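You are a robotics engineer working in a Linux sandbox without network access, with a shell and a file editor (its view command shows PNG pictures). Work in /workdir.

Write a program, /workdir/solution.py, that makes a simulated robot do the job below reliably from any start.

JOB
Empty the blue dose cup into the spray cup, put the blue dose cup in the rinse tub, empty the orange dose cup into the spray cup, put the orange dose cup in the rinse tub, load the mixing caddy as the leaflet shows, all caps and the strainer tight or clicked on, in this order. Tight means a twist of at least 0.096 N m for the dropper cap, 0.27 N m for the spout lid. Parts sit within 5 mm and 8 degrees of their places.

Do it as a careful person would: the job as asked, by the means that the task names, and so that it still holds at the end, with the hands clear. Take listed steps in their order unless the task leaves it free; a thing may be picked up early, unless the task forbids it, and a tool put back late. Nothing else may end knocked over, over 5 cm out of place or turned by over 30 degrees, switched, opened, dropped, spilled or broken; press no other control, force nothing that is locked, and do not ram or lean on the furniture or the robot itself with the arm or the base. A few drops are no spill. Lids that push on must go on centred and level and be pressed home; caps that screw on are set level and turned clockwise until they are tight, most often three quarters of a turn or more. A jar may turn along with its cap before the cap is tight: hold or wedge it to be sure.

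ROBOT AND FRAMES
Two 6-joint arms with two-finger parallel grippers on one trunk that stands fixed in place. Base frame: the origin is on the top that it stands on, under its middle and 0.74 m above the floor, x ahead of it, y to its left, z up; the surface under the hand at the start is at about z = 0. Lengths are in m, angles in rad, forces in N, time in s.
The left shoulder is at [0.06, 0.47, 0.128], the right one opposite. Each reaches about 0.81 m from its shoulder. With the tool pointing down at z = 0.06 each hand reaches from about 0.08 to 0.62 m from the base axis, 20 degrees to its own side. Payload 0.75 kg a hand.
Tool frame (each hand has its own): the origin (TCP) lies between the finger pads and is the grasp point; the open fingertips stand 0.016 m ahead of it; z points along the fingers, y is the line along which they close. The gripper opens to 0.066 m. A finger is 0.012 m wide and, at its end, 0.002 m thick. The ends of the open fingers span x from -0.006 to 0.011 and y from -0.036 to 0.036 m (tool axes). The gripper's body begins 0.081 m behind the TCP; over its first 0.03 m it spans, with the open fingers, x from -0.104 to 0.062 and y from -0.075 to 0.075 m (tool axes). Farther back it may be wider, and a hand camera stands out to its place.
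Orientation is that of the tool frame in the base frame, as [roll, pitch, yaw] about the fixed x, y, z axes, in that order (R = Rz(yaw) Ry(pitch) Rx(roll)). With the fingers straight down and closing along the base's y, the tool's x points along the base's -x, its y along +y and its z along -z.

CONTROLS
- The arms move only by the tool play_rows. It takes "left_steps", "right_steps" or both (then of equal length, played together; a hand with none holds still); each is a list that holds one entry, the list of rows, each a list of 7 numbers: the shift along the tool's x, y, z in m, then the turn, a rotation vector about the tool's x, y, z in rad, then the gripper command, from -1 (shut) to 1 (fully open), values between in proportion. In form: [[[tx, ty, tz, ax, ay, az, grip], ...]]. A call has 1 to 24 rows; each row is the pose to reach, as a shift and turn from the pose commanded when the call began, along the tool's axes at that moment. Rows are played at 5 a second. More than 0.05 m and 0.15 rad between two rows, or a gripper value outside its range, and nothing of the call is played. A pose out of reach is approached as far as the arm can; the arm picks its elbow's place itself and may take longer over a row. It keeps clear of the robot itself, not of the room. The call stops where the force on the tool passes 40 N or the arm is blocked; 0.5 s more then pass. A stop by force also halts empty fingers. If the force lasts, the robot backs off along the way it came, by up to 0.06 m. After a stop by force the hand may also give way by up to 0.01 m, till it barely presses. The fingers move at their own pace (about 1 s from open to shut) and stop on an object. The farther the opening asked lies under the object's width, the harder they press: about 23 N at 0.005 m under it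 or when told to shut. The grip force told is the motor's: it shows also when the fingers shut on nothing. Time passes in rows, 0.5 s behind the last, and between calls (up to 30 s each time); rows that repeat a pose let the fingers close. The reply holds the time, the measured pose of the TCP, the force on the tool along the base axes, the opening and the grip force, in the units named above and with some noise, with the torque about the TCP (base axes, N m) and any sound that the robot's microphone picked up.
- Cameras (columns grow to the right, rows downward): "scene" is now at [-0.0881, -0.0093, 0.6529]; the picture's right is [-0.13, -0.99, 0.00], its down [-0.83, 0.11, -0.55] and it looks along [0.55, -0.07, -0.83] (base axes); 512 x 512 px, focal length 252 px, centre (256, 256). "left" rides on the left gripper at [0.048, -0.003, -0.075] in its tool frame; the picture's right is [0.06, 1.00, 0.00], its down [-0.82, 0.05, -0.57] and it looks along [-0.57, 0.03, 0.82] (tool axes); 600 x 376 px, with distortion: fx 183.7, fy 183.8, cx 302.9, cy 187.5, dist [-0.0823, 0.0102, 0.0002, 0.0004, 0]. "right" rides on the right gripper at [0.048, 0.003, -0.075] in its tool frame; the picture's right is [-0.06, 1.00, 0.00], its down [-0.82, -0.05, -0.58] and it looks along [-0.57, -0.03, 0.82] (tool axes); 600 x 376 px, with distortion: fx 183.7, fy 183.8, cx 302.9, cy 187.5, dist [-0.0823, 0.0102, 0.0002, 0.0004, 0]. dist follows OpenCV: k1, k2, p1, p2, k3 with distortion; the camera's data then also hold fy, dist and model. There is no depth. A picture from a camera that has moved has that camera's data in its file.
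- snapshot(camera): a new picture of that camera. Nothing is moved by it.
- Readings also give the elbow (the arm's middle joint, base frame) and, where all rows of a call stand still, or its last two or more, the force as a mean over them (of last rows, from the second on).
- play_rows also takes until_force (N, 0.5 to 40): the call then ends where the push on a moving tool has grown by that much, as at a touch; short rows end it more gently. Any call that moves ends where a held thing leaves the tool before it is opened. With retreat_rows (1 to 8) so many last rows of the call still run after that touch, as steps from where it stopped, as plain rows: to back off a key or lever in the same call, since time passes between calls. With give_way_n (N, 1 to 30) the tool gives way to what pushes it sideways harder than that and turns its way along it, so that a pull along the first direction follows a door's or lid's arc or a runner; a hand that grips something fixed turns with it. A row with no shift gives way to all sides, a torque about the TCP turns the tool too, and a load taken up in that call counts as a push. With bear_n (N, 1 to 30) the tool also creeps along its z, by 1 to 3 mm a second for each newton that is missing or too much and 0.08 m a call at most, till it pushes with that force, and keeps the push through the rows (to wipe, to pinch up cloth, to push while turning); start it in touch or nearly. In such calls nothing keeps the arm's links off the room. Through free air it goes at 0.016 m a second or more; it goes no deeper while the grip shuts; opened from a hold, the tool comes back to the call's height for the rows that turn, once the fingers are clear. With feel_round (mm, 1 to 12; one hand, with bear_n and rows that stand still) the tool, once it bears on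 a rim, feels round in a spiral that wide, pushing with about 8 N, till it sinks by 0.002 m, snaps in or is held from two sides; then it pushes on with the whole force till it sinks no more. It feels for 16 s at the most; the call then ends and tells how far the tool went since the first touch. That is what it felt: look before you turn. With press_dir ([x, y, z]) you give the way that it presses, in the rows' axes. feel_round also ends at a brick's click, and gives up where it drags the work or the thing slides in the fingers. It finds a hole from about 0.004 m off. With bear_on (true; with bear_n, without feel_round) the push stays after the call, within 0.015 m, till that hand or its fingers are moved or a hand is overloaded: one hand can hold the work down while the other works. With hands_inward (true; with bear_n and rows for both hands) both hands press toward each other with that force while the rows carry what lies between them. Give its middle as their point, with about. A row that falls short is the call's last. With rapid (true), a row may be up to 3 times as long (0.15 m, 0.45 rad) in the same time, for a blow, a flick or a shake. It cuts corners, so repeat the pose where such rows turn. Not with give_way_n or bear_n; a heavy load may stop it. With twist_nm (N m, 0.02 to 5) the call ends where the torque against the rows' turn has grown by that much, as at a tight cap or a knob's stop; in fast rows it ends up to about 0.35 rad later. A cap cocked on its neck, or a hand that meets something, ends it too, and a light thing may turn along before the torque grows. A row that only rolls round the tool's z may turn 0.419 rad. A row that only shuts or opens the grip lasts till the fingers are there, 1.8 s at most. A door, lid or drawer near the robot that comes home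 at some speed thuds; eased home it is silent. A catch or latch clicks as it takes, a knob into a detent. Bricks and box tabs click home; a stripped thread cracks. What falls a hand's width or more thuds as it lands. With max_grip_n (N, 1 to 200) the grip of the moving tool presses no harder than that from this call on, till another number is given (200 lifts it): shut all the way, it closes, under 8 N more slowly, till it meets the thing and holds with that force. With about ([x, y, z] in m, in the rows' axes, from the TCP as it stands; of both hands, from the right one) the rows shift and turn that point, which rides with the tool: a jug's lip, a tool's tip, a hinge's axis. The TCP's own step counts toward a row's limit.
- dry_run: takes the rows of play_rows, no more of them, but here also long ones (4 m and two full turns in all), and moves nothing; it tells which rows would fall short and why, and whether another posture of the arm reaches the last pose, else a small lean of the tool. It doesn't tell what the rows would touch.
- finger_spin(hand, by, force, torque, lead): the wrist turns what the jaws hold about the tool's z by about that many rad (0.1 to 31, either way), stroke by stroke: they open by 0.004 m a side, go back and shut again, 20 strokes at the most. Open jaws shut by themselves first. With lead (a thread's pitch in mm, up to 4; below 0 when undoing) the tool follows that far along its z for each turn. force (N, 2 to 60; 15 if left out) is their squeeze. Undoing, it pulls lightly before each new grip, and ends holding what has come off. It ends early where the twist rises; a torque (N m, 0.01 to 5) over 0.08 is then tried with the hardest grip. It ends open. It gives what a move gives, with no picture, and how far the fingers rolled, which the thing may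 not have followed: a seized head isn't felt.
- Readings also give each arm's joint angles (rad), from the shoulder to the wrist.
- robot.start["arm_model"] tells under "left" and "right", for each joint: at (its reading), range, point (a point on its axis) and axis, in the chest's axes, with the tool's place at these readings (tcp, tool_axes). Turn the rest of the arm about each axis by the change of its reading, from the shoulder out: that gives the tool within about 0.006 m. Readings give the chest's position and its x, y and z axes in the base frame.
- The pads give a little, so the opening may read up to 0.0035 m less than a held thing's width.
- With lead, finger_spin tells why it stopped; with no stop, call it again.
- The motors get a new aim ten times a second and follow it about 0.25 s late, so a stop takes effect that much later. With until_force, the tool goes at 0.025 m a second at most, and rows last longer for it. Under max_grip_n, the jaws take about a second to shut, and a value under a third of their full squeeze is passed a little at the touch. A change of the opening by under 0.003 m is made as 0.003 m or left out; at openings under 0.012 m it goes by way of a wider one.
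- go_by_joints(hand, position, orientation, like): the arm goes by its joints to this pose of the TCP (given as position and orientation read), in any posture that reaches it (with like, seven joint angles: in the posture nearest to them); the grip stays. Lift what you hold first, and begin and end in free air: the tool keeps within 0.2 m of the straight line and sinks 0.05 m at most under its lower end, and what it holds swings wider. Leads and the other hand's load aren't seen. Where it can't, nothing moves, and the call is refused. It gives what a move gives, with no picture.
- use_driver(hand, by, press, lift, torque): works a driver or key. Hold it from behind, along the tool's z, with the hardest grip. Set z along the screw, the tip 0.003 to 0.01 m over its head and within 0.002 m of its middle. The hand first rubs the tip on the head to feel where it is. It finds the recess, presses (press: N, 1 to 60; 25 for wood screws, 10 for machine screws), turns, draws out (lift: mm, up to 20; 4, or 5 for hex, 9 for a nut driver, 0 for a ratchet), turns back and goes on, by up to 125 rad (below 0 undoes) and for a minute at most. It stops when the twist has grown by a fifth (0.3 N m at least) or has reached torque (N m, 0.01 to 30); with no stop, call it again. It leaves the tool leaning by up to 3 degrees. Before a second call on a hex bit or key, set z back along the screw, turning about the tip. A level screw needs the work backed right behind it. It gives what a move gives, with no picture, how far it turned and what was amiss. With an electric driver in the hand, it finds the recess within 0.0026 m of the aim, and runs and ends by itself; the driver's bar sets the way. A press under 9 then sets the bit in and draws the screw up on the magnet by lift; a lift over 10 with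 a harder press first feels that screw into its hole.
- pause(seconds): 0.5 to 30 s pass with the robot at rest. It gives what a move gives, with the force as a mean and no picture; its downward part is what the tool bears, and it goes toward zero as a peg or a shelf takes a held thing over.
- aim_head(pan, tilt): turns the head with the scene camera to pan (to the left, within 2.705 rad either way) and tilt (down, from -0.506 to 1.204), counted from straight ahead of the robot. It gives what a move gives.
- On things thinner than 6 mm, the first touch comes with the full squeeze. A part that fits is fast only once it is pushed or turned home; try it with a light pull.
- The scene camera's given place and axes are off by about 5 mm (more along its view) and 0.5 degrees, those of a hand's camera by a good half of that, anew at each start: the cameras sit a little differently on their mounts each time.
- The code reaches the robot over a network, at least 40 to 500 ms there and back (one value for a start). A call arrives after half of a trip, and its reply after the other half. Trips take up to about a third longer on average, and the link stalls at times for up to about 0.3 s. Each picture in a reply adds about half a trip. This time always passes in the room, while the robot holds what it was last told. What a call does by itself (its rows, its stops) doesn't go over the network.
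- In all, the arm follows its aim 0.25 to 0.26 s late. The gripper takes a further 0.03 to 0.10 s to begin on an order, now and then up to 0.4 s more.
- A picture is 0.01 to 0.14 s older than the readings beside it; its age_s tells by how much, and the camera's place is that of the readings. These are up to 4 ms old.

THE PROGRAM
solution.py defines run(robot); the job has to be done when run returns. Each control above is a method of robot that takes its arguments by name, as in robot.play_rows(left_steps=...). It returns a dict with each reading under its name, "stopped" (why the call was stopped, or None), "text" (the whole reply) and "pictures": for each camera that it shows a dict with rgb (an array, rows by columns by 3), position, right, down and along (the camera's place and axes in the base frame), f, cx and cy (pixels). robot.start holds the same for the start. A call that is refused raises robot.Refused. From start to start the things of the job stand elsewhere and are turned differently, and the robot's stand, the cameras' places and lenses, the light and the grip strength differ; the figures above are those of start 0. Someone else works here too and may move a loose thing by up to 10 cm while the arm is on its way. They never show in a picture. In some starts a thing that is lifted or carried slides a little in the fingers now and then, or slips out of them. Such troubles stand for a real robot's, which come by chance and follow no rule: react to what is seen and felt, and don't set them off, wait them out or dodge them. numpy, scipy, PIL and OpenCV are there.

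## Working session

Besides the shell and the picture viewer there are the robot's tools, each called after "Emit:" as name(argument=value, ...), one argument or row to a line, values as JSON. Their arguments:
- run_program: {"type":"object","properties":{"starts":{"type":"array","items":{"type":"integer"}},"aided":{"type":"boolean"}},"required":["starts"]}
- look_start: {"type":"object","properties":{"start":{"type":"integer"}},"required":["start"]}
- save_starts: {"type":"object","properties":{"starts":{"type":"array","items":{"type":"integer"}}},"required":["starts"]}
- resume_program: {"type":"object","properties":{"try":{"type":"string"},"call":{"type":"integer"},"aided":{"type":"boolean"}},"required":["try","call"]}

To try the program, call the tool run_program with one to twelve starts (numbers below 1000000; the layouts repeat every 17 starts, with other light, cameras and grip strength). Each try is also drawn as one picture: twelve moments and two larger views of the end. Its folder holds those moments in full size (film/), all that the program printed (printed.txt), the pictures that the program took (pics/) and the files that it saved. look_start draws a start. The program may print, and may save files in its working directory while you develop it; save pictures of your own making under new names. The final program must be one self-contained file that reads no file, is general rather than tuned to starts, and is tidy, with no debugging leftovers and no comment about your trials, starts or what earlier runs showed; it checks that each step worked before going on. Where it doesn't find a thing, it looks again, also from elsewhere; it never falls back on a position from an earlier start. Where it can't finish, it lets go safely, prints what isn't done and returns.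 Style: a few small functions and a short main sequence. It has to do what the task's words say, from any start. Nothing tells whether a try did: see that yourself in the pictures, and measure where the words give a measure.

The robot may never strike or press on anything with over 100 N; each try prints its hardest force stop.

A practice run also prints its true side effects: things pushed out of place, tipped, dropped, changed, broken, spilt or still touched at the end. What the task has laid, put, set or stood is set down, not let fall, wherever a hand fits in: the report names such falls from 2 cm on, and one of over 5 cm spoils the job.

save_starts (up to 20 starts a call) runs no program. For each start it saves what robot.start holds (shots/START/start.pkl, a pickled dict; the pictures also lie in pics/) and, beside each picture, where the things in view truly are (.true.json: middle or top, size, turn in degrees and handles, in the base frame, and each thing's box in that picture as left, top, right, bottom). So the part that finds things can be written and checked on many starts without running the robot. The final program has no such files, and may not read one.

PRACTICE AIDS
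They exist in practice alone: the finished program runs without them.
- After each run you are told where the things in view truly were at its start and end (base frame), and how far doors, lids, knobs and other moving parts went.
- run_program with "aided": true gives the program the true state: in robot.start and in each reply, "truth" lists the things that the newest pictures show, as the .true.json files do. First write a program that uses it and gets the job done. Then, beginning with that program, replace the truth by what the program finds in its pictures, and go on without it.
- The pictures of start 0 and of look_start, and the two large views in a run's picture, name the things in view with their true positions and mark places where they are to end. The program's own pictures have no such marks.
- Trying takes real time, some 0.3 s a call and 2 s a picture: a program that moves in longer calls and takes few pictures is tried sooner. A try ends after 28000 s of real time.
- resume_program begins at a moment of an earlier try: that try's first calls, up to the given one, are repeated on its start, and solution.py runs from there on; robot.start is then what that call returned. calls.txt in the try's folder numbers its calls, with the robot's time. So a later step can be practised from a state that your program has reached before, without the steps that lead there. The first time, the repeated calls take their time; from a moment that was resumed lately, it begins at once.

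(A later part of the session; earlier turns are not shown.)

View /tmp/a.png

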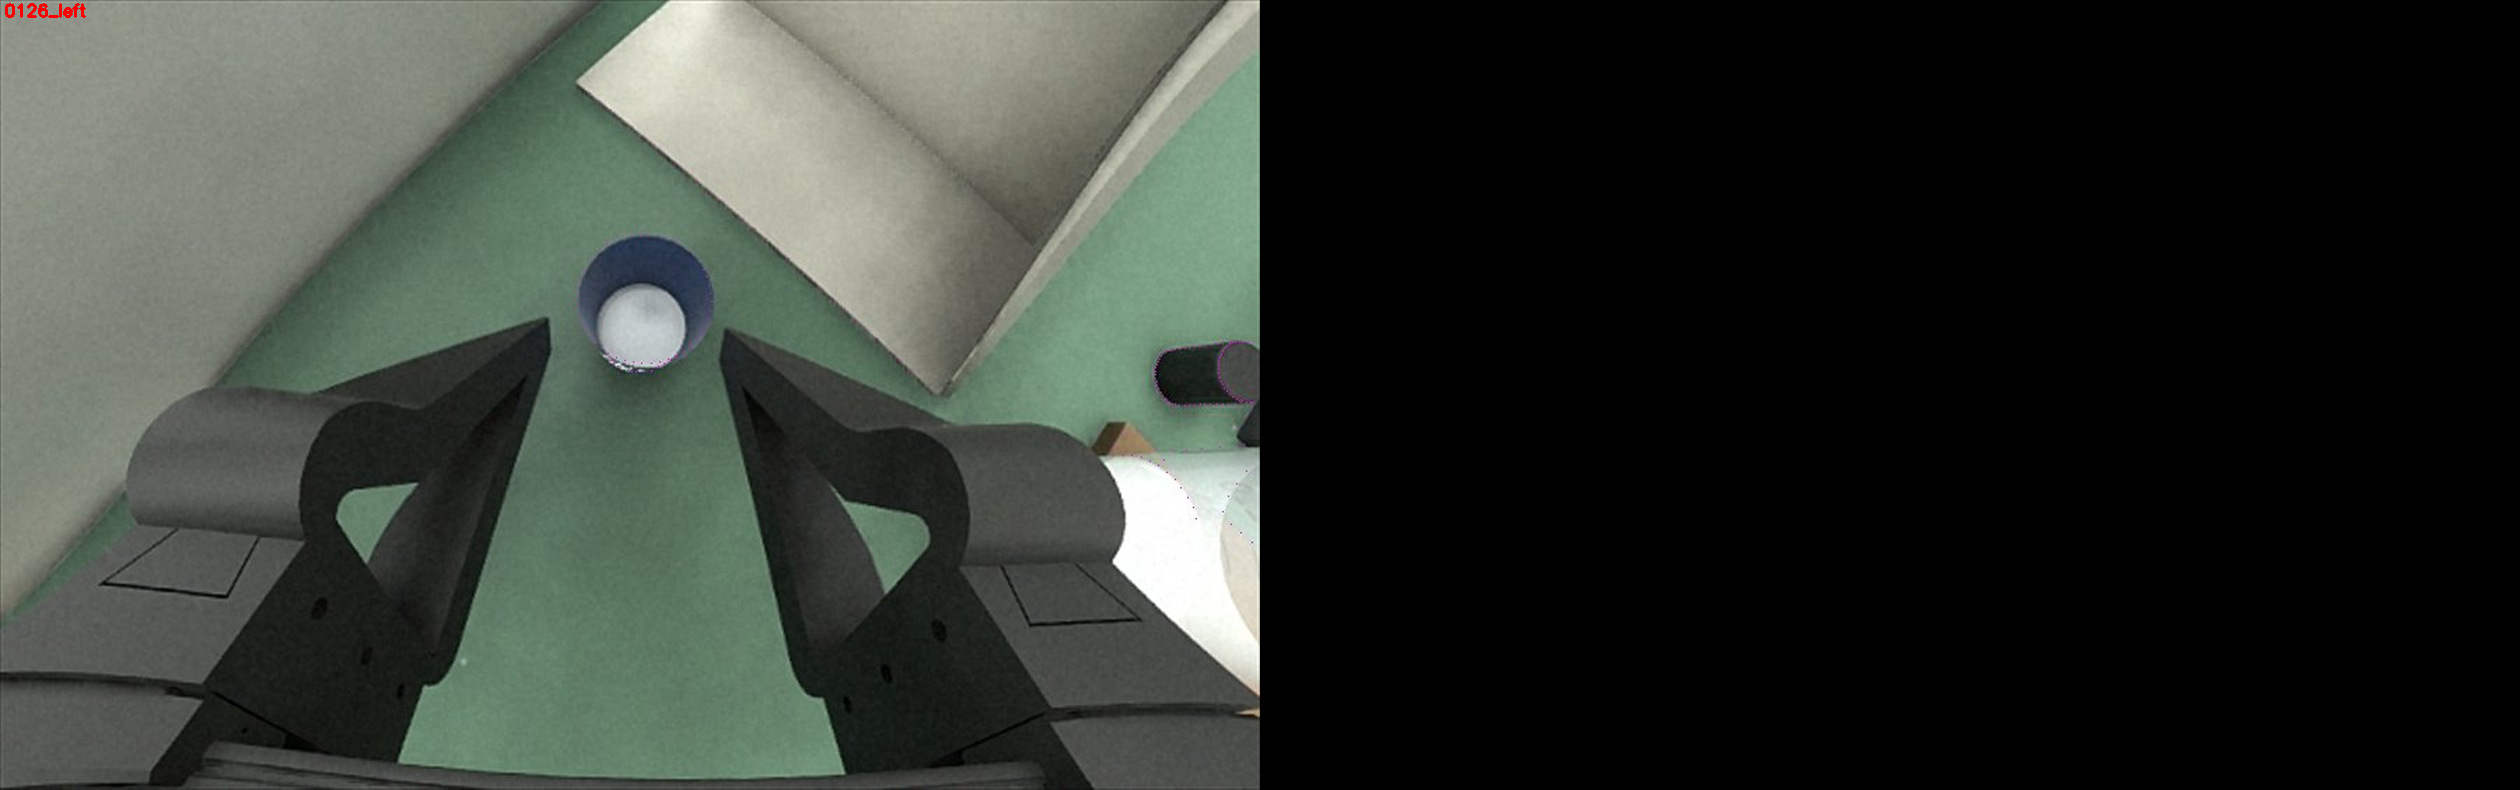

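```bash
cd /workdir; cat dev/sh.py; cat src/p3_vision.py; cat src/p2b_things.py
```

```text
# python3 sh.py RUN n1 n2 ... [-c cols] [-s scale]: tile overlays
import sys,glob,cv2,numpy as np
a=sys.argv[1:]; cols=2; sc=.66
if '-c' in a: i=a.index('-c'); cols=int(a[i+1]); del a[i:i+2]
if '-s' in a: i=a.index('-s'); sc=float(a[i+1]); del a[i:i+2]
crop=None
if '-x' in a: i=a.index('-x'); crop=[int(v) for v in a[i+1].split(',')]; del a[i:i+2]
d=f'/workdir/runs/{a[0]}'; F=sorted(glob.glob(d+'/ov/*'))
sel=[]
for x in a[1:]:
    lo,hi=(x.split('-')+[x])[:2]; sel+=[f for f in F if int(lo)<=int(f.split('/')[-1][:4])<=int(hi)]
ims=[]
for f in sel:
    im=cv2.imread(f)
    if crop: im=im[crop[1]:crop[3],crop[0]:crop[2]]
    im=cv2.resize(im,None,fx=sc,fy=sc,interpolation=cv2.INTER_AREA if sc<1 else cv2.INTER_CUBIC); cv2.putText(im,f.split('/')[-1][:-4],(4,16),0,.55,(0,0,255),2); ims.append(im)
h,w=max(i.shape[0] for i in ims),max(i.shape[1] for i in ims); W=np.zeros((h*((len(ims)+cols-1)//cols),w*cols,3),np.uint8)
for j,im in enumerate(ims): W[j//cols*h:j//cols*h+im.shape[0],j%cols*w:j%cols*w+im.shape[1]]=im
cv2.imwrite('/tmp/a.png',W); print(len(ims),W.shape)


# ---------------------------------------------------------------- pictures

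TABLE_RGB = np.array([119, 148, 127], np.float32)
# Ranges of hue, saturation and brightness, in the light that gives the table TABLE_RGB.
PALETTE = (
    (TABLE, (-170, -120), (0.045, 0.14), (-0.9, 0.4)),
    (GROUND, (-170, -120), (0.05, 0.14), (-0.8, 0.4)),
    (GROUND, (-65, -25), (0.06, 0.16), (-0.6, 0.4)),
    (WOOD, (-65, -25), (0.045, 0.14), (-1.3, 0.35)),
    (BLACK, (-360, 360), (-1, 0.045), (-9, -0.35)),
    (BLACK, (-360, 360), (-1, 0.11), (-9, -0.95)),
    (GREY, (-360, 360), (-1, 0.042), (-9, 0.2)),
    (GREY, (-360, 360), (-1, 0.11), (-9, -0.95)),
    (SLATE, (-360, 360), (-1, 0.035), (-0.55, 0.0)),
    (WHITE, (-360, 360), (-1, 0.045), (-0.12, 9)),
    (ORANGE, (-62, -20), (0.165, 1), (-9, 9)),
    (BLUE, (98, 142), (0.115, 1), (-9, 0.5)),
    (BLUE, (95, 155), (0.06, 1), (-9, -0.5)),
    (SKY, (100, 170), (0.025, 0.22), (-0.45, 9)),
    (YELLOW, (-108, -66), (0.12, 1), (-0.9, 9)),
    (RED, (-14, 14), (0.16, 1), (-9, 9)),
    (PURPLE, (42, 88), (0.07, 1), (-9, 0.4)),
)


@lru_cache
def colour_table():
    """How surely each shade is each colour, from 0 to 1."""
    red, green, blue = grid(*[np.arange(80) * 4.0 + 2] * 3).T
    total = red + green + blue + 30
    features = (np.arctan2(blue - green, red - green) / DEG, np.hypot(blue - green, red - green) / total,
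                np.log(total / (TABLE_RGB.sum() + 30)))
    table = np.zeros((len(total), OTHER + 1), np.float32)
    for colour, *ranges in PALETTE:
        inside = [np.clip(0.5 + np.minimum(value - low, high - value) / blur, 0, 1)
                  for value, (low, high), blur in zip(features, ranges, (12, 0.025, 0.2))]
        table[:, colour] = np.maximum(table[:, colour], np.prod(inside, 0))
    return table


def shade_of(rgb, gain):
    """The colour table's row for each pixel; where bright light has clipped the red of a warm colour, it is guessed."""
    red, green, blue = np.moveaxis(rgb.astype(np.float32), -1, 0)
    red = red + np.maximum(green - blue, 0) * ((red > 248) & (red - green > 0.4 * (green - blue)))
    red, green, blue = (np.clip(channel * factor / 4, 0, 79).astype(np.int32) for channel, factor in zip((red, green, blue), gain))
    return (red * 80 + green) * 80 + blue


def told_camera(picture):
    axes = Rotation.from_matrix(np.stack([picture["right"], picture["down"], picture["along"]], -1))
    return pose_of(picture["position"], axes.as_matrix())


class View:
    """A picture with the camera that took it and the robot's parts as they stood."""

    def __init__(self, camera, picture, robot_bodies):
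        self.camera, self.rgb, self.robot_bodies = camera, picture["rgb"], robot_bodies
        self.setting = camera.setting(told_camera(picture))
        self.focal = np.array([picture["f"], picture.get("fy", picture["f"])])
        self.centre = np.array([picture["cx"], picture["cy"]]) - 0.5
        self.lens = picture.get("dist", np.zeros(5))
        pixels = self.rgb[::2, ::2].reshape(-1, 3).astype(np.float32)
        table = pixels[(pixels[:, 1] > 1.15 * pixels[:, 0]) & (pixels[:, 1] > 1.08 * pixels[:, 2]) & (pixels[:, 1] > 50)]
        if len(table) > 1500:
            camera.gain = TABLE_RGB / np.median(table, 0)
        self.gain, self.shades = camera.gain, shade_of(self.rgb, camera.gain)
        self.refresh()

    def refresh(self):
        self.pose = self.camera.camera_at(self.setting)
        self.eye = self.pose[:3, 3]

    def twists(self):
        return self.camera.belief.twists(self.camera.slot, lambda errors: self.camera.camera_at(self.setting, errors))

    def project(self, points):
        """Pixels of points, and whether they lie in the picture."""
        x, y, depth = (self.pose[:3, :3].T @ (points - self.eye).reshape(-1, 3).T).reshape(3, *points.shape[:-1])
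        x, y = x / np.maximum(depth, 1e-3), y / np.maximum(depth, 1e-3)
        (k1, k2, p1, p2), square = self.lens[:4], x * x + y * y
        scale = 1 + square * (k1 + k2 * square) + 2 * (p2 * x + p1 * y)
        column = (x * scale + square * p2) * self.focal[0] + self.centre[0]
        row = (y * scale + square * p1) * self.focal[1] + self.centre[1]
        inside = (column > 3) & (row > 3) & (column < self.rgb.shape[1] - 4) & (row < self.rgb.shape[0] - 4) & (square < 5)
        return np.stack([column, row], -1).clip(-100, 1000), inside

    def shades_at(self, points):
        pixels, inside = self.project(points)
        cells = (pixels * inside[..., None] + 0.5).astype(int)
        return self.shades[cells[..., 1], cells[..., 0]], inside

    def brightness(self, points):
        pixels = self.project(points)[0][None].astype(np.float32)
        return np.median(cv2.remap(self.rgb, pixels, None, cv2.INTER_LINEAR).sum(-1))

    def strips(self, pixels, normals, offsets):
        """The colours along a line across each outline point."""
        lines = pixels[:, None] + offsets[:, None] * normals[:, None]
        image, sideways = self.rgb.astype(np.float32), normals[:, None, ::-1] * (1, -1)
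        return sum(cv2.remap(image, (lines + k * sideways).astype(np.float32), None, cv2.INTER_CUBIC, borderMode=cv2.BORDER_REPLICATE)
                   for k in (-1, 0, 1)) / 3


def hidden(eye, points, bodies, margin):
    """Whether the lines of sight to points pass through one of the bodies, or nearer to it than the margin."""
    length, rays = norm(points - eye), unit(points - eye)
    blocked = np.zeros(len(points), bool)
    for shape, pose in bodies:
        middle = pose[:3, :3] @ shape.opaque.middle + pose[:3, 3] - eye
        nearest = rays @ middle
        half = np.sqrt(np.maximum((shape.opaque.reach + margin) ** 2 - middle @ middle + nearest ** 2, 0))
        start, end = np.maximum(nearest - half, 0), np.minimum(nearest + half, length - 2 * MM)
        near = np.nonzero((start < end) & ~blocked)[0]
        if not len(near):
            continue
        way = np.linspace(start[near], end[near], 24, axis=-1)
        distance = shape.opaque.distance(carry(inverse(pose), eye + way[..., None] * rays[near, None]))
        blocked[near] = (distance < np.minimum(0.1 * (length[near, None] - way) - 0.8 * MM, margin)).any(-1)
    return blocked


def find_edges(view, outline, pixels, normals, reach):
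    """For each outline point: how far out along its normal the fitting edge lies, and how sure that is."""
    offsets = np.arange(-np.ceil(reach.max()) - 4, np.ceil(reach.max()) + 4.1, 0.5)
    strips = view.strips(pixels, normals, offsets)
    strength = 2 * norm(gaussian_filter1d(strips * view.gain, 1.2, axis=1, order=1))
    inner = gaussian_filter1d(colour_table()[shade_of(strips, view.gain), outline["inner"][:, None]], 1.0, axis=1)
    before, behind = np.roll(inner, 4, 1), np.roll(inner, -4, 1)
    clear, crease = (outline["inner"] == CLEAR)[:, None], (outline["inner"] == outline["outer"])[:, None]
    fine = np.clip((5 - reach[:, None]) / 2.5, 0, 1)
    colours = np.where(crease, 0, np.maximum(before - behind, 0)) + fine * np.where(clear, 0.5, 0.08 + 0.3 * before)
    peak = (strength >= np.roll(strength, 1, 1)) & (strength >= np.roll(strength, -1, 1)) & (np.abs(offsets) <= reach[:, None])
    sureness = peak * np.clip((strength - 2) / 6, 0, 1) * colours
    best = (sureness * np.sqrt(np.minimum(strength, 25)) * np.exp(-(offsets / reach[:, None]) ** 2)).argmax(1).clip(1, len(offsets) - 2)
    rows = np.arange(len(best))
    left, middle, right = (strength[rows, best + k] for k in (-1, 0, 1))
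    between = np.clip((left - right) / np.minimum(left - 2 * middle + right, -1e-6), -1, 1)
    return offsets[best] + 0.25 * between, np.minimum(sureness[rows, best], 1)


@lru_cache(None)
def sketch(shape, direction):
    """Pairs of points just inside and outside a shape's outline, and its colour there, from a rough direction."""
    eye = shape.middle + 0.4 * unit(np.array(direction) + 0.01)
    outline = shape.outline(eye)
    outline = outline[(outline["inner"] != outline["outer"]) & (outline["inner"] != CLEAR)]
    outline = outline[~hidden(eye, outline["point"], [(shape, np.eye(4))], -0.5 * MM)]
    outline = outline[np.linspace(0, len(outline) - 1, min(len(outline), int(24 + 400 * shape.reach))).astype(int)]
    sight = unit(outline["point"] - eye)
    across = unit(np.cross(outline["tangent"], sight))
    across *= np.sign((across * outline["outward"]).sum(-1, keepdims=True)) * np.clip(shape.reach / 5, 3 * MM, 4.5 * MM)
    return np.stack([outline["point"] - across, outline["point"] + across], 1), outline["inner"]


def resemblance(view, shape, poses):
    """How well a picture shows a shape at each of many poses, 1 at best; the more poses, the fewer points."""
    stride = 1 + min(len(poses) // 700, 3)
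    poses = shape.facing(poses, view.eye)
    eyes = carry(inverse(poses), view.eye[None])[:, 0]
    directions = np.round(4 * unit(eyes - shape.middle)).astype(int)
    groups, scores = directions @ (100, 10, 1), np.zeros(len(poses))
    for group in np.unique(groups):
        members = groups == group
        direction = directions[members.argmax()]
        pairs, colours = (values[::stride] for values in sketch(shape, tuple(direction)))
        shades, inside = view.shades_at(carry(poses[members], pairs.swapaxes(0, 1)[:, None]))
        inner, outer = colour_table()[shades, colours]
        ground_inside, ground_outside = colour_table()[shades, np.where(colours == WOOD, TABLE, GROUND)]
        votes = inner * (1 - 0.85 * outer) + 0.45 * (1 - inner) * ((1 - ground_inside) * ground_outside - ground_inside)
        scores[members] = (inside.all(0) * votes).sum(-1) / np.maximum(inside.all(0).sum(-1), 0.6 * len(colours))
    return scores


def dose_cup(colour):
    return Lathe((0, 0, 0, colour), (14, 0, 0.5, colour), (17.6, 44, 0, colour), (0, 44, 0, colour))


def bottle(radius, shoulder, neck_foot, neck_radius, collar_top, height, colour, collar, *labels):
    return Lathe((0, 0, 0, colour), (radius, 0, 2.5, colour), *((radius, z, 0, band) for z, band in labels),
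                 (radius, shoulder, 3, colour), (neck_radius, neck_foot, 0, collar), (neck_radius, collar_top, 0, colour),
                 (neck_radius, height, 0.3, colour), (0, height, 0, colour))


def plain_cap(radius, height, colour):
    return Lathe((0, 0, 0, colour), (radius, 0, 0.3, colour), (radius, height, 1, colour), (0, height, 0, colour))


@dataclass
class Thread:
    """The cap that belongs on a jar, how far it overlaps the jar when set on and when tight, and the twist to reach."""
    cap: str
    loose: float
    tight: float
    torque: float


HOLES = {"reducer": (0.038, 0.080, 0.0265, 0.008), "gloss": (0.038, -0.005, 0.022, 0.008),
         "paint": (0.038, -0.080, 0.019, 0.008), "spray cup": (-0.038, 0.0, 0.027, 0.008)}
FLATS = {
    "caddy": Block(*levels(160, 250, 0, 32), SLATE, BLACK, tuple(HOLES.values())),
    "cup board": Block(*levels(250, 180, 0, 8), WOOD, WOOD),
    "bottle board": Block(*levels(250, 160, 0, 8), WOOD, WOOD),
    "rinse tub": Tub(160, 90, 22, 4, PURPLE),
    "leaflet": Block((0, 0, 190, -210, 210), (266, 130, 134, -210, 210), WHITE, WHITE),
}
PARTS = {
    "reducer": bottle(25.6, 122.3, 128.5, 11.6, 137.7, 148, WHITE, ORANGE, (40, GREY), (100, WHITE)),
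    "gloss": bottle(21.1, 92.4, 98.5, 10.6, 107.8, 118, SKY, BLUE, (31.5, GREY), (70, SKY)),
    "paint": bottle(18.1, 70.5, 77.5, 9.6, 86.5, 97, WHITE, BLACK),
    "spray cup": ClearCup(26, 82, 44),
    "blue dose cup": dose_cup(BLUE),
    "orange dose cup": dose_cup(ORANGE),
    "spout lid": Lathe((0, 0, 0, GREY), (29.9, 0, 0.5, GREY), (29.9, 13.8, 1, GREY), (20, 13.8, 0, GREY), (16, 20, 0, GREY),
                       (10, 20, 0, GREY), (10, 34, 0.3, GREY), (6.5, 34, 0, BLACK), (0, 34, 0, BLACK)),
    "orange cap": plain_cap(14.65, 19, ORANGE),
    "blue cap": plain_cap(13.65, 19, BLUE),
    "black cap": plain_cap(12.65, 19, BLACK),
    "dust cap": plain_cap(13.7, 28.3, RED),
    "strainer": Lathe((0, 0, 0, YELLOW), (6.1, 0, 0.5, YELLOW), (6.1, 13.3, 0, YELLOW), (8.5, 13.3, 0, YELLOW),
                      (8.5, 22.3, 0.3, YELLOW), (0, 22.3, 0, YELLOW)),
}
BOTTLES, DROPPER_CAPS = ("reducer", "gloss", "paint"), ("orange cap", "blue cap", "black cap")
THREADS = {**{jar: Thread(cap, 10.5 * MM, 14.5 * MM, 0.17) for jar, cap in zip(BOTTLES, DROPPER_CAPS)},
           "spray cup": Thread("spout lid", 6 * MM, 10.5 * MM, 0.31)}
SHAPES = {**FLATS, **PARTS, **{"capped " + jar: Capped(PARTS[jar], PARTS[thread.cap], PARTS[jar].height - thread.tight)
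                               for jar, thread in THREADS.items()}}
DOSE_CUPS = ("blue dose cup", "orange dose cup")
OPEN_CUPS = (*DOSE_CUPS, "spray cup", "capped spray cup")
FINGERS = [(sign, Block((z0, x0, x1, *sorted((sign * y0, sign * y1))), (z1, x2, x3, *sorted((sign * y2, sign * y3))), spacing=spacing))
           for sign in (1, -1) for z0, x0, x1, y0, y1, z1, x2, x3, y2, y3, spacing in
           ((-45, -23, 25, 6, 27, 16, -3, 10.5, 0, 3, (30, 30, 7)), (-78, -24, 24, 6, 28, -45, -23, 25, 6, 27, 25))]
HAND_BLOCKS = [Block((z0, x0, x1, -half, half), (z1, x2, x3, -half, half)) for z0, x0, x1, z1, x2, x3, half in
               ((-97, -28, 28, -77, -28, 28, 75), (-133, -80, -25, -113, -111, -25, 22), (-113, -111, -70, -94, -104, -96, 22),
                (-93, 28, 63, -72, 28, 63, 12), (-130, -37, 20, -97, -37, 20, 20), (-215, -32, 36, -130, -36, 38, 36))]
FOREARM_BLOCK = Block((-30, -28, 28, -36, 36), (325, -28, 28, -36, 36), spacing=35)
UPPER_ARM_BLOCK = Block((0, -25, 25, -45, 45), (320, -25, 80, -45, 45), spacing=30)
PEDESTAL = Lathe((0, 0, 0, BLACK), (106, 0, 0, BLACK), (106, 9, 0, BLACK), (72, 9, 0, BLACK), (72, 160, 0, BLACK), (0, 160, 0, BLACK))
POLE_FOOT, POLE = plain_cap(52, 30, SLATE), Block((0, -34, 34, -30, 30), (560, -125, -80, -24, 24))
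FIXTURES = [(PEDESTAL, shift(*place[:2])) for place in SHOULDERS.values()] + [(POLE_FOOT, shift()), (POLE, shift())]
TABLE_LOW, TABLE_HIGH = np.array([-0.04, -0.70]), np.array([0.72, 0.54])
FLOOR_HEIGHTS = {"caddy": 0.032, "cup board": 0.008, "bottle board": 0.008, "rinse tub": 0.004}
STANDING_OR_LYING = ((False, [0]), (True, np.arange(0, 360, 15) * DEG))
WAYS_TO_REST = {**{name: ((False, np.arange(-24, 25, 4) * DEG),) for name in FLATS},
                "rinse tub": ((False, np.arange(-90, 90, 6) * DEG),), "spout lid": STANDING_OR_LYING[:1]}
```

```bash
cd /workdir; sed -n 1,491p src/p4_world.py
```

```text
# ---------------------------------------------------------------- what is believed about robot and things

class Belief:
    """Mean and covariance of all unknown errors."""

    def __init__(self):
        self.mean, self.covariance = np.zeros(0), np.zeros((0, 0))

    def add(self, spreads):
        slot = np.arange(len(spreads)) + len(self.mean)
        self.mean, self.covariance = np.pad(self.mean, (0, len(slot))), np.pad(self.covariance, (0, len(slot)))
        self.loosen(slot, np.diag(np.square(spreads)))
        return slot

    def fade(self, slot, share):
        self.mean[slot] *= share
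        self.covariance[slot] *= share
        self.covariance[:, slot] *= share

    def loosen(self, slot, covariance):
        self.covariance[np.ix_(slot, slot)] += covariance

    def saved(self):
        return self.mean.copy(), self.covariance.copy()

    def restore(self, saved):
        self.mean, self.covariance = saved[0].copy(), saved[1].copy()

    def twists(self, slot, pose_for):
        """How a pose that depends on a slot's errors moves with each error, in the base frame."""
        poses = pose_for(self.mean[slot] + 1e-6 * np.eye(len(slot) + 1, len(slot)))
        twists = np.zeros((6, len(self.mean)))
        twists[:, slot] = adjoint(poses[-1]) @ gap(poses[-1], poses[:-1]).T / 1e-6
        return twists


def spread(across, height, tilt, yaw):
    return np.array([across, across, height, tilt, tilt, yaw])


MISSED_SHARE, FOUND_SHARE, LIKELY_SHARE, SURE_SHARE, WELL_FOUND_SHARE = 0.25, 0.4, 0.5, 0.72, 0.8
SLIDE_SPREAD = np.array([3 * MM, MM, 5 * MM, 1.5 * DEG, 8 * DEG, 1.5 * DEG])


class Head:
    """The scene camera."""

    def __init__(self, belief):
        self.belief, self.name, self.gain = belief, "scene", np.ones(3, np.float32)
        self.slot = belief.add(spread(5 * MM, 8 * MM, 0.5 * DEG, 0.5 * DEG))

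    def setting(self, told_pose):
        return told_pose

    def camera_at(self, told_pose, errors=None):
        return told_pose @ nudge(self.belief.mean[self.slot] if errors is None else errors)

    def forget_posture(self):
        """The head stays as it is."""


class ArmModel:
    """Where an arm truly is at given joint readings."""

    BASE, OFFSETS, SAG, REST, MOUNT = (slice(i, i + 6) for i in range(0, 30, 6))
    REST_SPREAD = spread(0.5 * MM, 0.5 * MM, 0.002, 0.002)

    def __init__(self, belief, name, mount):
        self.belief, self.name, self.gain = belief, name, np.ones(3, np.float32)
        self.slot = belief.add(np.r_[spread(5 * MM, 4 * MM, 0.005, 0.005), [0.03] * 6, [0.008] * 6,
                                     self.REST_SPREAD, spread(3 * MM, 3 * MM, 0.006, 0.006)])
        self.told_shoulder, self.mount = shift(*SHOULDERS[name]), mount
        self.q, self.seen_at, self.width = np.zeros(6), np.zeros(6), OPENING

    def setting(self, told_pose):
        return joints_for(inverse(self.told_shoulder) @ told_pose @ inverse(self.mount))

    def links_at(self, q, errors=None):
        errors = self.belief.mean[self.slot] if errors is None else errors
        shoulder = self.told_shoulder @ nudge(errors[..., self.BASE])
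        q = q + errors[..., self.OFFSETS] + errors[..., self.SAG] * gravity_loads(q)
        elbow, _, tool = link_poses(q)
        return shoulder @ turn(Z, q[..., 0]) @ turn(Y, q[..., 1]), shoulder @ elbow, displaced(shoulder @ tool, errors[..., self.REST])

    def tool_at(self, q, errors=None):
        return self.links_at(q, errors)[2]

    def camera_at(self, q, errors=None):
        errors = self.belief.mean[self.slot] if errors is None else errors
        return self.tool_at(q, errors) @ self.mount @ nudge(errors[..., self.MOUNT])

    def joints_to(self, tool):
        """The readings at which the tool truly has a pose."""
        errors = self.belief.mean[self.slot]
        q = joints_for(inverse(self.told_shoulder @ nudge(errors[self.BASE])) @ displaced(tool, -errors[self.REST]))
        q = q - errors[self.OFFSETS]
        return q - errors[self.SAG] * gravity_loads(q)

    @property
    def tool(self):
        return self.tool_at(self.q)

    def twists(self):
        return self.belief.twists(self.slot, lambda errors: self.tool_at(self.q, errors))

    def bodies(self, q=None, width=None):
        """Shapes and poses of fingers, hand and links."""
        upper_arm, forearm, tool = self.links_at(self.q if q is None else q)
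        half = (self.width if width is None else width) / 2
        return ([(shape, tool @ shift(y=sign * half)) for sign, shape in FINGERS] + [(shape, tool) for shape in HAND_BLOCKS]
                + [(FOREARM_BLOCK, forearm), (UPPER_ARM_BLOCK, upper_arm)])

    def forget_posture(self):
        """What the model left unexplained in one posture holds less in another."""
        share = np.exp(-0.03 - norm((self.q - self.seen_at)[:5]) / 0.7)
        self.belief.fade(self.slot[self.REST], share)
        self.belief.loosen(self.slot[self.REST], np.diag((1 - share ** 2) * self.REST_SPREAD ** 2))
        self.seen_at = self.q


class Thing:
    """A shape with its pose, kept in the frame of what carries it: the hand that holds it or the thing that it sits in."""

    def __init__(self, belief, name):
        self.belief, self.name = belief, name
        self.slot = belief.add(np.r_[np.zeros(6), 4 * MM])
        self.anchor, self.holder, self.base, self.known, self.doubted = np.eye(4), None, None, False, False
        self.goal, self.turned = None, 0.0

    @property
    def shape(self):
        return SHAPES[self.name]

    @property
    def frame(self):
        return self.holder.tool if self.holder else self.base.pose if self.base else np.eye(4)

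    @property
    def local_pose(self):
        return self.anchor @ nudge(self.belief.mean[self.slot[:6]])

    @property
    def pose(self):
        return self.frame @ self.local_pose

    @property
    def middle(self):
        return carry(self.pose, self.shape.middle[None])[0]

    def saved(self):
        return self.anchor, self.base, self.known, self.belief.saved()

    def restore(self, saved):
        self.anchor, self.base, self.known = saved[:3]
        self.belief.restore(saved[3])

    @property
    def rides(self):
        """Whether it sits on another part, and so on that part's axis."""
        return bool(self.base) and self.base.name not in FLATS

    def stack(self):
        """The thing and the parts that it sits on."""
        return [self] + (self.base.stack() if self.rides else [])

    def put(self, pose, spreads, holder=None, base=None):
        self.holder, self.base, self.known = holder, base, True
        self.anchor = inverse(self.frame) @ pose
        self.belief.fade(self.slot[:6], 0)
        self.loosen(spreads)

    def loosen(self, spreads):
        """Adds doubt along and about the room's axes, at the thing's middle; if held, the tool's axes, at the TCP."""
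        steps = adjoint(inverse(self.pose) @ (self.frame if self.holder else shift(*self.middle))) * spreads
        steps[5] *= self.name in FLATS
        self.belief.loosen(self.slot[:6], steps @ steps.T)

    def jostle(self):
        """A thing that was touched may have shifted and tilted, and so may what it sits in."""
        self.loosen(spread(MM, 0, 0, 0.3 * DEG) if self.name in FLATS else
                    spread(0.1 * MM, 0.7 * MM, 0.1 * DEG, 0) if self.rides else spread(0.7 * MM, 0.5 * MM, 0.8 * DEG, 0))
        if self.base:
            self.base.jostle()

    def twists(self):
        """How its pose, and the level of a liquid in it, move with each error."""
        twists, carrier = np.zeros((7, len(self.belief.mean))), self.holder or self.base
        if carrier:
            twists[:6] = carrier.twists()[:6]
        twists[:6, self.slot[:6]], twists[6, self.slot[6]] = adjoint(self.pose), 1
        return twists

    def placed(self, outline):
        """Outline points in the base frame, with a liquid's surface level."""
        pose, points = self.pose, outline["point"].copy()
        rise = self.belief.mean[self.slot[6]] - points[:, :2] @ pose[2, :2] / max(pose[2, 2], 0.5)
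        points[:, 2] += outline["liquid"] * rise
        return carry(pose, points)


class World:
    """All things, and the ways to correct and find them in pictures."""

    def __init__(self, belief, arms):
        self.belief, self.arms, self.head = belief, arms, Head(belief)
        self.unseen_height, self.whim, self.random = 0.17, 0.0, np.random.default_rng(0)
        self.things = {name: Thing(belief, name) for name in (*FLATS, *PARTS)}

    def __getitem__(self, name):
        return self.things[name]

    def known(self, names=None):
        return [thing for name, thing in self.things.items() if thing.known and (names is None or name in names)]

    def load_of(self, arm):
        return next((thing for thing in self.known() if thing.holder is arm), None)

    def whims(self, *shape):
        """Random extra costs, so that what has failed is not tried again in just the same way."""
        return self.whim * self.random.random(shape)

    def bodies(self, without=()):
        return FIXTURES + [(thing.shape, thing.pose) for thing in self.known() if thing not in without]

    def view(self, camera, picture):
        bodies = [body for arm in self.arms for body in arm.bodies()[:len(FINGERS) if arm is camera else None]]
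        return View(camera, picture, bodies)

    def visible_outline(self, view, thing):
        pose = thing.pose
        outline = thing.shape.outline(carry(inverse(pose), view.eye[None])[0])
        pixels, inside = view.project(carry(pose, outline["point"]))
        spacing = np.clip(view.focal[0] * thing.shape.reach / norm(thing.middle - view.eye) / 15, 0.7, 3)
        outline = outline[inside][np.unique((pixels[inside] / spacing).round() @ (1, 2000), return_index=True)[1]]
        outline = outline[~hidden(view.eye, carry(pose, outline["point"]), [(thing.shape, pose)], -0.5 * MM)]
        return outline[~hidden(view.eye, thing.placed(outline), view.robot_bodies + self.bodies([thing]), 1.5 * MM)]

    def measure(self, view, thing, outline, camera_twists, zoom, blur):
        """Finds the edges near a thing's outline, and how they would move with its pose against the camera."""
        points, rotation = thing.placed(outline), thing.pose[:3, :3]
        pixels = view.project(points)[0]
        slopes = np.stack([view.project(points + 1e-5 * axis)[0] - pixels for axis in np.eye(3)], -1) / 1e-5
        tangents, outward = ((slopes @ (outline[field] @ rotation.T)[..., None])[..., 0] for field in ("tangent", "outward"))
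        normals = unit(tangents)[:, ::-1] * (1, -1)
        normals *= np.where((normals * outward).sum(-1, keepdims=True) < 0, -1, 1)
        pulls = (normals[:, None] @ slopes)[:, 0]
        rows = np.c_[pulls, np.cross(points, pulls), outline["liquid"] * (pulls @ rotation[:, 2])]
        twists = thing.twists() - np.pad(camera_twists, ((0, 1), (0, 0)))
        frame = np.pad(adjoint(shift(*thing.middle)), (0, 1))
        floor = frame @ np.diag(np.r_[spread(blur, blur, *[0.1 * MM / thing.shape.reach + 2 * blur] * 2), 0] ** 2) @ frame.T
        doubt = np.sqrt(np.abs(((rows @ (twists @ self.belief.covariance @ twists.T + floor)) * rows).sum(-1)))
        reach = np.maximum(np.minimum(1.5 + 2.5 * doubt, 28) * zoom, 2)
        return Sighting(rows, twists, floor, reach, *find_edges(view, outline, pixels, normals, reach))

    def rough_fit(self, view, things, slot):
        """The errors in a slot, drawn from the belief, that make things resemble a picture best."""
        random, covariance = np.random.default_rng(0), self.belief.covariance[np.ix_(slot, slot)]
        twists = {thing: (thing.twists()[:6] - view.twists())[:, slot] for thing in things}
        leaders = np.zeros((30, len(slot)))
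        for scatter in (1, 0.4, 0.2, 0.1):
            draws = leaders + scatter * random.multivariate_normal(0 * leaders[0], covariance, (22, len(leaders)), check_valid="ignore")
            draws = draws.reshape(-1, len(slot))
            ratings = sum(resemblance(view, thing.shape, nudge(draws @ twist.T) @ thing.pose) for thing, twist in twists.items())
            leaders = draws[np.argsort(-ratings)[np.arange(30) // 3]]
        return self.belief.mean[slot] + leaders[0]

    def correct(self, view, things, keep_robot=False, vague_slot=None):
        """Fits the belief to the outlines of things in a picture; gives for each the share that was found."""
        belief, prior, zoom, settled = self.belief, self.belief.mean.copy(), 1.0, 0
        view.refresh()
        if vague_slot is not None:
            belief.mean[vague_slot], zoom = self.rough_fit(view, things, vague_slot), 0.4
            view.refresh()
        camera_twists, blur = (0 * view.twists(), 1.2 * MM) if keep_robot else (view.twists(), 0.15 * MM)
        for round_number in range(12):
            if round_number % 2 == 0:
                outlines = {thing: self.visible_outline(view, thing) for thing in things}
            sightings = {thing: self.measure(view, thing, outline, camera_twists, zoom, blur)
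                         for thing, outline in outlines.items() if len(outline) >= 10}
            if not sightings:
                belief.mean = prior
                return {}
            start = belief.mean.copy()
            for sharpness in (0.4, 1, 1):
                parts = [sighting.evidence(belief.mean - start, start - prior, sharpness) for sighting in sightings.values()]
                information, pull = (sum(part) for part in zip(*parts))
                covariance = np.linalg.solve(np.eye(len(prior)) + belief.covariance @ information, belief.covariance)
                belief.mean = prior + covariance @ pull
            view.refresh()
            zoom *= 0.62
            settled += all(sighting.reach.max() <= 2 for sighting in sightings.values())
            if settled == 2:
                break
        belief.covariance = (covariance + covariance.T) / 2
        return {thing: sighting.found_share() for thing, sighting in sightings.items() if len(sighting.offsets) >= 16}

    def follow_up(self, thing, view):
        """Tries whether a thing that a picture does not bear out well has shifted a little; gives the share found."""
        belief, before = self.belief, self.belief.saved()
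        share = self.correct(view, [thing]).get(thing, 0)
        kept, needed = belief.saved() if share >= FOUND_SHARE else before, max(share + 0.12, 0.55)
        stack = thing.stack()
        for vague_slot in None, np.concatenate([part.slot[:6] for part in stack]):
            belief.restore(before)
            self.unsettle(thing)
            better = self.correct(view, stack, vague_slot=vague_slot).get(thing, 0)
            if better > needed:
                share, kept, needed = better, belief.saved(), better + 0.03
        belief.restore(kept)
        view.refresh()
        return share

    def unsettle(self, thing):
        """Adds as much doubt as a thing can have shifted; a cap moves mostly with its jar."""
        if thing.holder:
            thing.loosen(SLIDE_SPREAD)
        elif not thing.base:
            thing.loosen(self.resting_spread(thing, 4 * MM))
        elif thing.rides:
            thing.loosen(spread(0.3 * MM, 2 * MM, 0.7 * DEG, 0))
            self.unsettle(thing.base)
        else:
            thing.loosen(spread(3 * MM, 2 * MM, 3 * DEG, 0))

    def floor_under(self, points, without=()):
        """Height of what a thing would stand on at these places."""
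        floor = np.zeros(points.shape[:-1])
        for flat in self.known(FLOOR_HEIGHTS):
            if flat not in without:
                local = carry(inverse(flat.pose), points)[..., :2]
                floor = np.maximum(floor, FLOOR_HEIGHTS[flat.name] * (np.abs(local) < flat.shape.corners[0, 2, :2]).all(-1))
        return floor

    def resting(self, thing, spots, lying):
        """Poses of a thing that stands or lies with its middle over spots, given as x, y and heading."""
        poses = shift(spots[:, 0], spots[:, 1]) @ turn(Z, spots[:, 2])
        if thing.name in FLATS:
            return poses
        poses = poses @ turn(Y, lying * thing.shape.lying_tilt) @ shift(*-thing.shape.middle)
        poses[:, 2, 3] += self.floor_under(spots) + (thing.shape.lying_height if lying else thing.shape.height / 2)
        return poses

    def rate(self, thing, poses, views):
        """How well the pictures that should show it agree with a thing at each pose."""
        shape, others = thing.shape, self.bodies([thing])
        middles = carry(poses, UP[None] * shape.height if thing.name in FLATS else shape.opaque.middle[None])[:, 0]
        total, weights = np.zeros(len(poses)), np.zeros(len(poses))
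        for view in views:
            seen = np.nonzero(view.project(middles)[1])[0]
            if thing.name not in FLATS:
                seen = seen[~hidden(view.eye, middles[seen], view.robot_bodies + others, 0)]
            if len(seen):
                weight = np.clip(view.focal[0] * shape.reach / norm(middles[seen] - view.eye) / 12, 0, 1)
                total[seen] += weight * resemblance(view, shape, poses[seen])
                weights[seen] += weight
        return total / (weights + 0.05 * len(views))

    def likely_spots(self, thing, views, low, high, lying):
        """Places between two corners where the pictures show one of the thing's colours and nothing else stands."""
        shape = thing.shape.opaque
        step = np.clip(shape.reach / 5, 3 * MM, 7 * MM)
        spots = grid(np.arange(low[0], high[0], step), np.arange(low[1], high[1], step), [0])
        middles = carry(self.resting(thing, spots, lying), shape.middle[None])[:, 0]
        hits, looks = np.zeros(len(spots)), np.zeros(len(spots))
        for view in views:
            shades, inside = view.shades_at(middles)
            hits, looks = hits + colour_table()[shades, np.unique(shape.colours)[:, None]].max(0) * inside, looks + inside
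        chosen = hits > 0.25 * looks
        if thing.name not in FLATS:
            chosen[chosen] = clearance(middles[chosen], self.bodies([thing])) > 0.6 * min(shape.radius, shape.height / 2)
        return spots[chosen]

    def search(self, thing, views, low=TABLE_LOW, high=TABLE_HIGH, ruled_out=()):
        """For each way to rest, the pose between two corners that resembles the pictures most, with its rating; the best first."""
        random, finds = np.random.default_rng(0), []
        for lying, headings in WAYS_TO_REST.get(thing.name, STANDING_OR_LYING):
            spots = self.likely_spots(thing, views, low, high, lying)
            for place in ruled_out:
                spots = spots[norm(spots[:, :2] - place[:2]) > 0.035]
            spots = (spots[:, None] + np.outer(headings, UP)).reshape(-1, 3)
            if not len(spots):
                continue
            spots = spots[random.permutation(len(spots))[:20000]]
            for scatter in (1, 0.6, 0.3, 0):
                poses = self.resting(thing, spots, lying)
                ratings = self.rate(thing, poses, views)
                leaders = spots[np.argsort(-ratings)[:int(3 + 27 * scatter)]]
                jitter = scatter * random.normal(size=(20, len(leaders), 3)) * (3 * MM, 3 * MM, 3 * MM / thing.shape.reach)
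                spots = np.concatenate([leaders, (leaders + jitter).reshape(-1, 3)])
            finds.append((poses[ratings.argmax()], ratings.max() - 0.04 * lying))
        return sorted((find for find in finds if find[1] > (0.2 if ruled_out else 0.3)), key=lambda find: -find[1])

    def locate(self, things, views, low=TABLE_LOW, high=TABLE_HIGH):
        """Finds things anew; the clearest takes its place first, and those who wanted the same place search again."""
        finds = {thing: self.search(thing, views, low, high) for thing in things}
        while any(finds.values()):
            thing = max((thing for thing in finds if finds[thing]), key=lambda thing: finds[thing][0][1])
            self.adopt(thing, finds.pop(thing)[0][0], views)
            for rival, found in finds.items():
                if found and clearance(carry(found[0][0], rival.shape.skin), [(thing.shape, thing.pose)]).min() < -2 * MM:
                    finds[rival] = self.search(rival, views, low, high)

    def reconsider(self, thing, views, place, reach, ruled_out=()):
        """Of a thing's believed pose, the seat that it was last brought to and resting poses near by, takes the one that fits best."""
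        low, high = np.clip([place[:2] - reach, place[:2] + reach], TABLE_LOW, TABLE_HIGH)
        before, finds = thing.saved(), self.search(thing, views, low, high, ruled_out)
        choices = ([(thing.goal.pose, thing.goal.base)] if thing.goal else []) + [(pose, None) for pose, _ in finds]
        for pose, _ in finds:
            if tilt_of(pose) == 0 and self.at_edge(thing, pose):
                leans = shift(z=thing.shape.height / 2 + 4 * MM) @ turn(Z, np.arange(6) * 60 * DEG) @ turn(Y, 25 * DEG)
                choices += [(leaning, None) for leaning in pose @ leans @ shift(*-thing.shape.middle)]
        best, kept = thing.known and self.agreement(thing, views) + 0.04, before
        for pose, base in choices:
            if best > 0.85:
                break
            self.adopt(thing, pose, views, base)
            agreement = self.agreement(thing, views, unseen=0)
            if agreement > max(best, 0.6 if base else 0):
                best, kept = agreement, thing.saved()
            thing.restore(before)
        thing.restore(kept)

    def adopt(self, thing, pose, views, base=None):
        """Takes a pose for a thing and fits it to the nearest pictures."""
        thing.put(pose, np.zeros(6), base=base)
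        self.unsettle(thing)
        for view in nearest_views(thing, views):
            self.correct(view, [thing], keep_robot=True)

    def agreement(self, thing, views, unseen=FOUND_SHARE):
        """The share of a thing's outline that the nearest pictures show."""
        before, shares = self.belief.saved(), []
        for view in nearest_views(thing, views):
            thing.loosen(spread(MM, MM, 0, 0))
            shares += self.correct(view, [thing], keep_robot=True).values()
            self.belief.restore(before)
        return np.mean(shares) if shares else unseen

    def at_edge(self, thing, pose):
        """Whether a part could touch floors of different heights."""
        return thing.name not in FLATS and np.ptp(self.floor_under(
            carry(pose, thing.shape.middle[None]) + circle(16) * (4 * MM + (thing.shape.reach if lies(pose) else thing.shape.radius))))

    def resting_spread(self, thing, across):
        """The doubt about a resting pose: little in height and tilt, unless it may lean on an edge."""
        shape, lying = thing.shape, lies(thing.pose)
        if thing.name in FLATS:
            return spread(across, 0.05 * MM, 0.0005, across / shape.reach)
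        if self.at_edge(thing, thing.pose):
            return spread(across, 3 * MM, min(6 * MM / shape.reach, 15 * DEG), across / shape.reach)
        return spread(across, (0.2 + 0.8 * lying) * MM, (0.2 + 2 * lying) * DEG, across / shape.reach)


def nearest_views(thing, views):
    return sorted(views, key=lambda view: norm(view.eye - thing.middle))[:8][::-1]


@dataclass
class Sighting:
    """The edges found near one thing's outline in one picture."""
    rows: np.ndarray
    twists: np.ndarray
    floor: np.ndarray
    reach: np.ndarray
    offsets: np.ndarray
    sureness: np.ndarray

    def evidence(self, since_search, before_search, sharpness):
        """Information matrix and vector; edges far from the present fit count little."""
        scale = self.reach / 4
        misfit = sharpness * (self.offsets - self.rows @ (self.twists @ since_search)) / scale
        weighted = self.rows.T * self.sureness / (1 + misfit ** 2) / scale ** 2
        information = weighted @ self.rows
        soften = np.linalg.inv(np.eye(7) + information @ self.floor)
        pull = weighted @ self.offsets + information @ self.twists @ before_search
        return self.twists.T @ soften @ information @ self.twists, self.twists.T @ soften @ pull

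    def found_share(self):
        return np.mean((np.abs(self.offsets) < 1) & (self.sureness > 0.08))


def clearance(points, bodies):
    """Distance from points to the nearest of the bodies, up to 4 cm."""
    flat = points.reshape(-1, 3)
    distance = np.full(len(flat), 0.04)
    for shape, pose in bodies:
        near = np.nonzero(norm(flat - (pose[:3, :3] @ shape.middle + pose[:3, 3])) < shape.reach + 0.04)[0]
        distance[near] = np.minimum(distance[near], shape.distance(carry(inverse(pose), flat[near])))
    return distance.reshape(points.shape[:-1])
```

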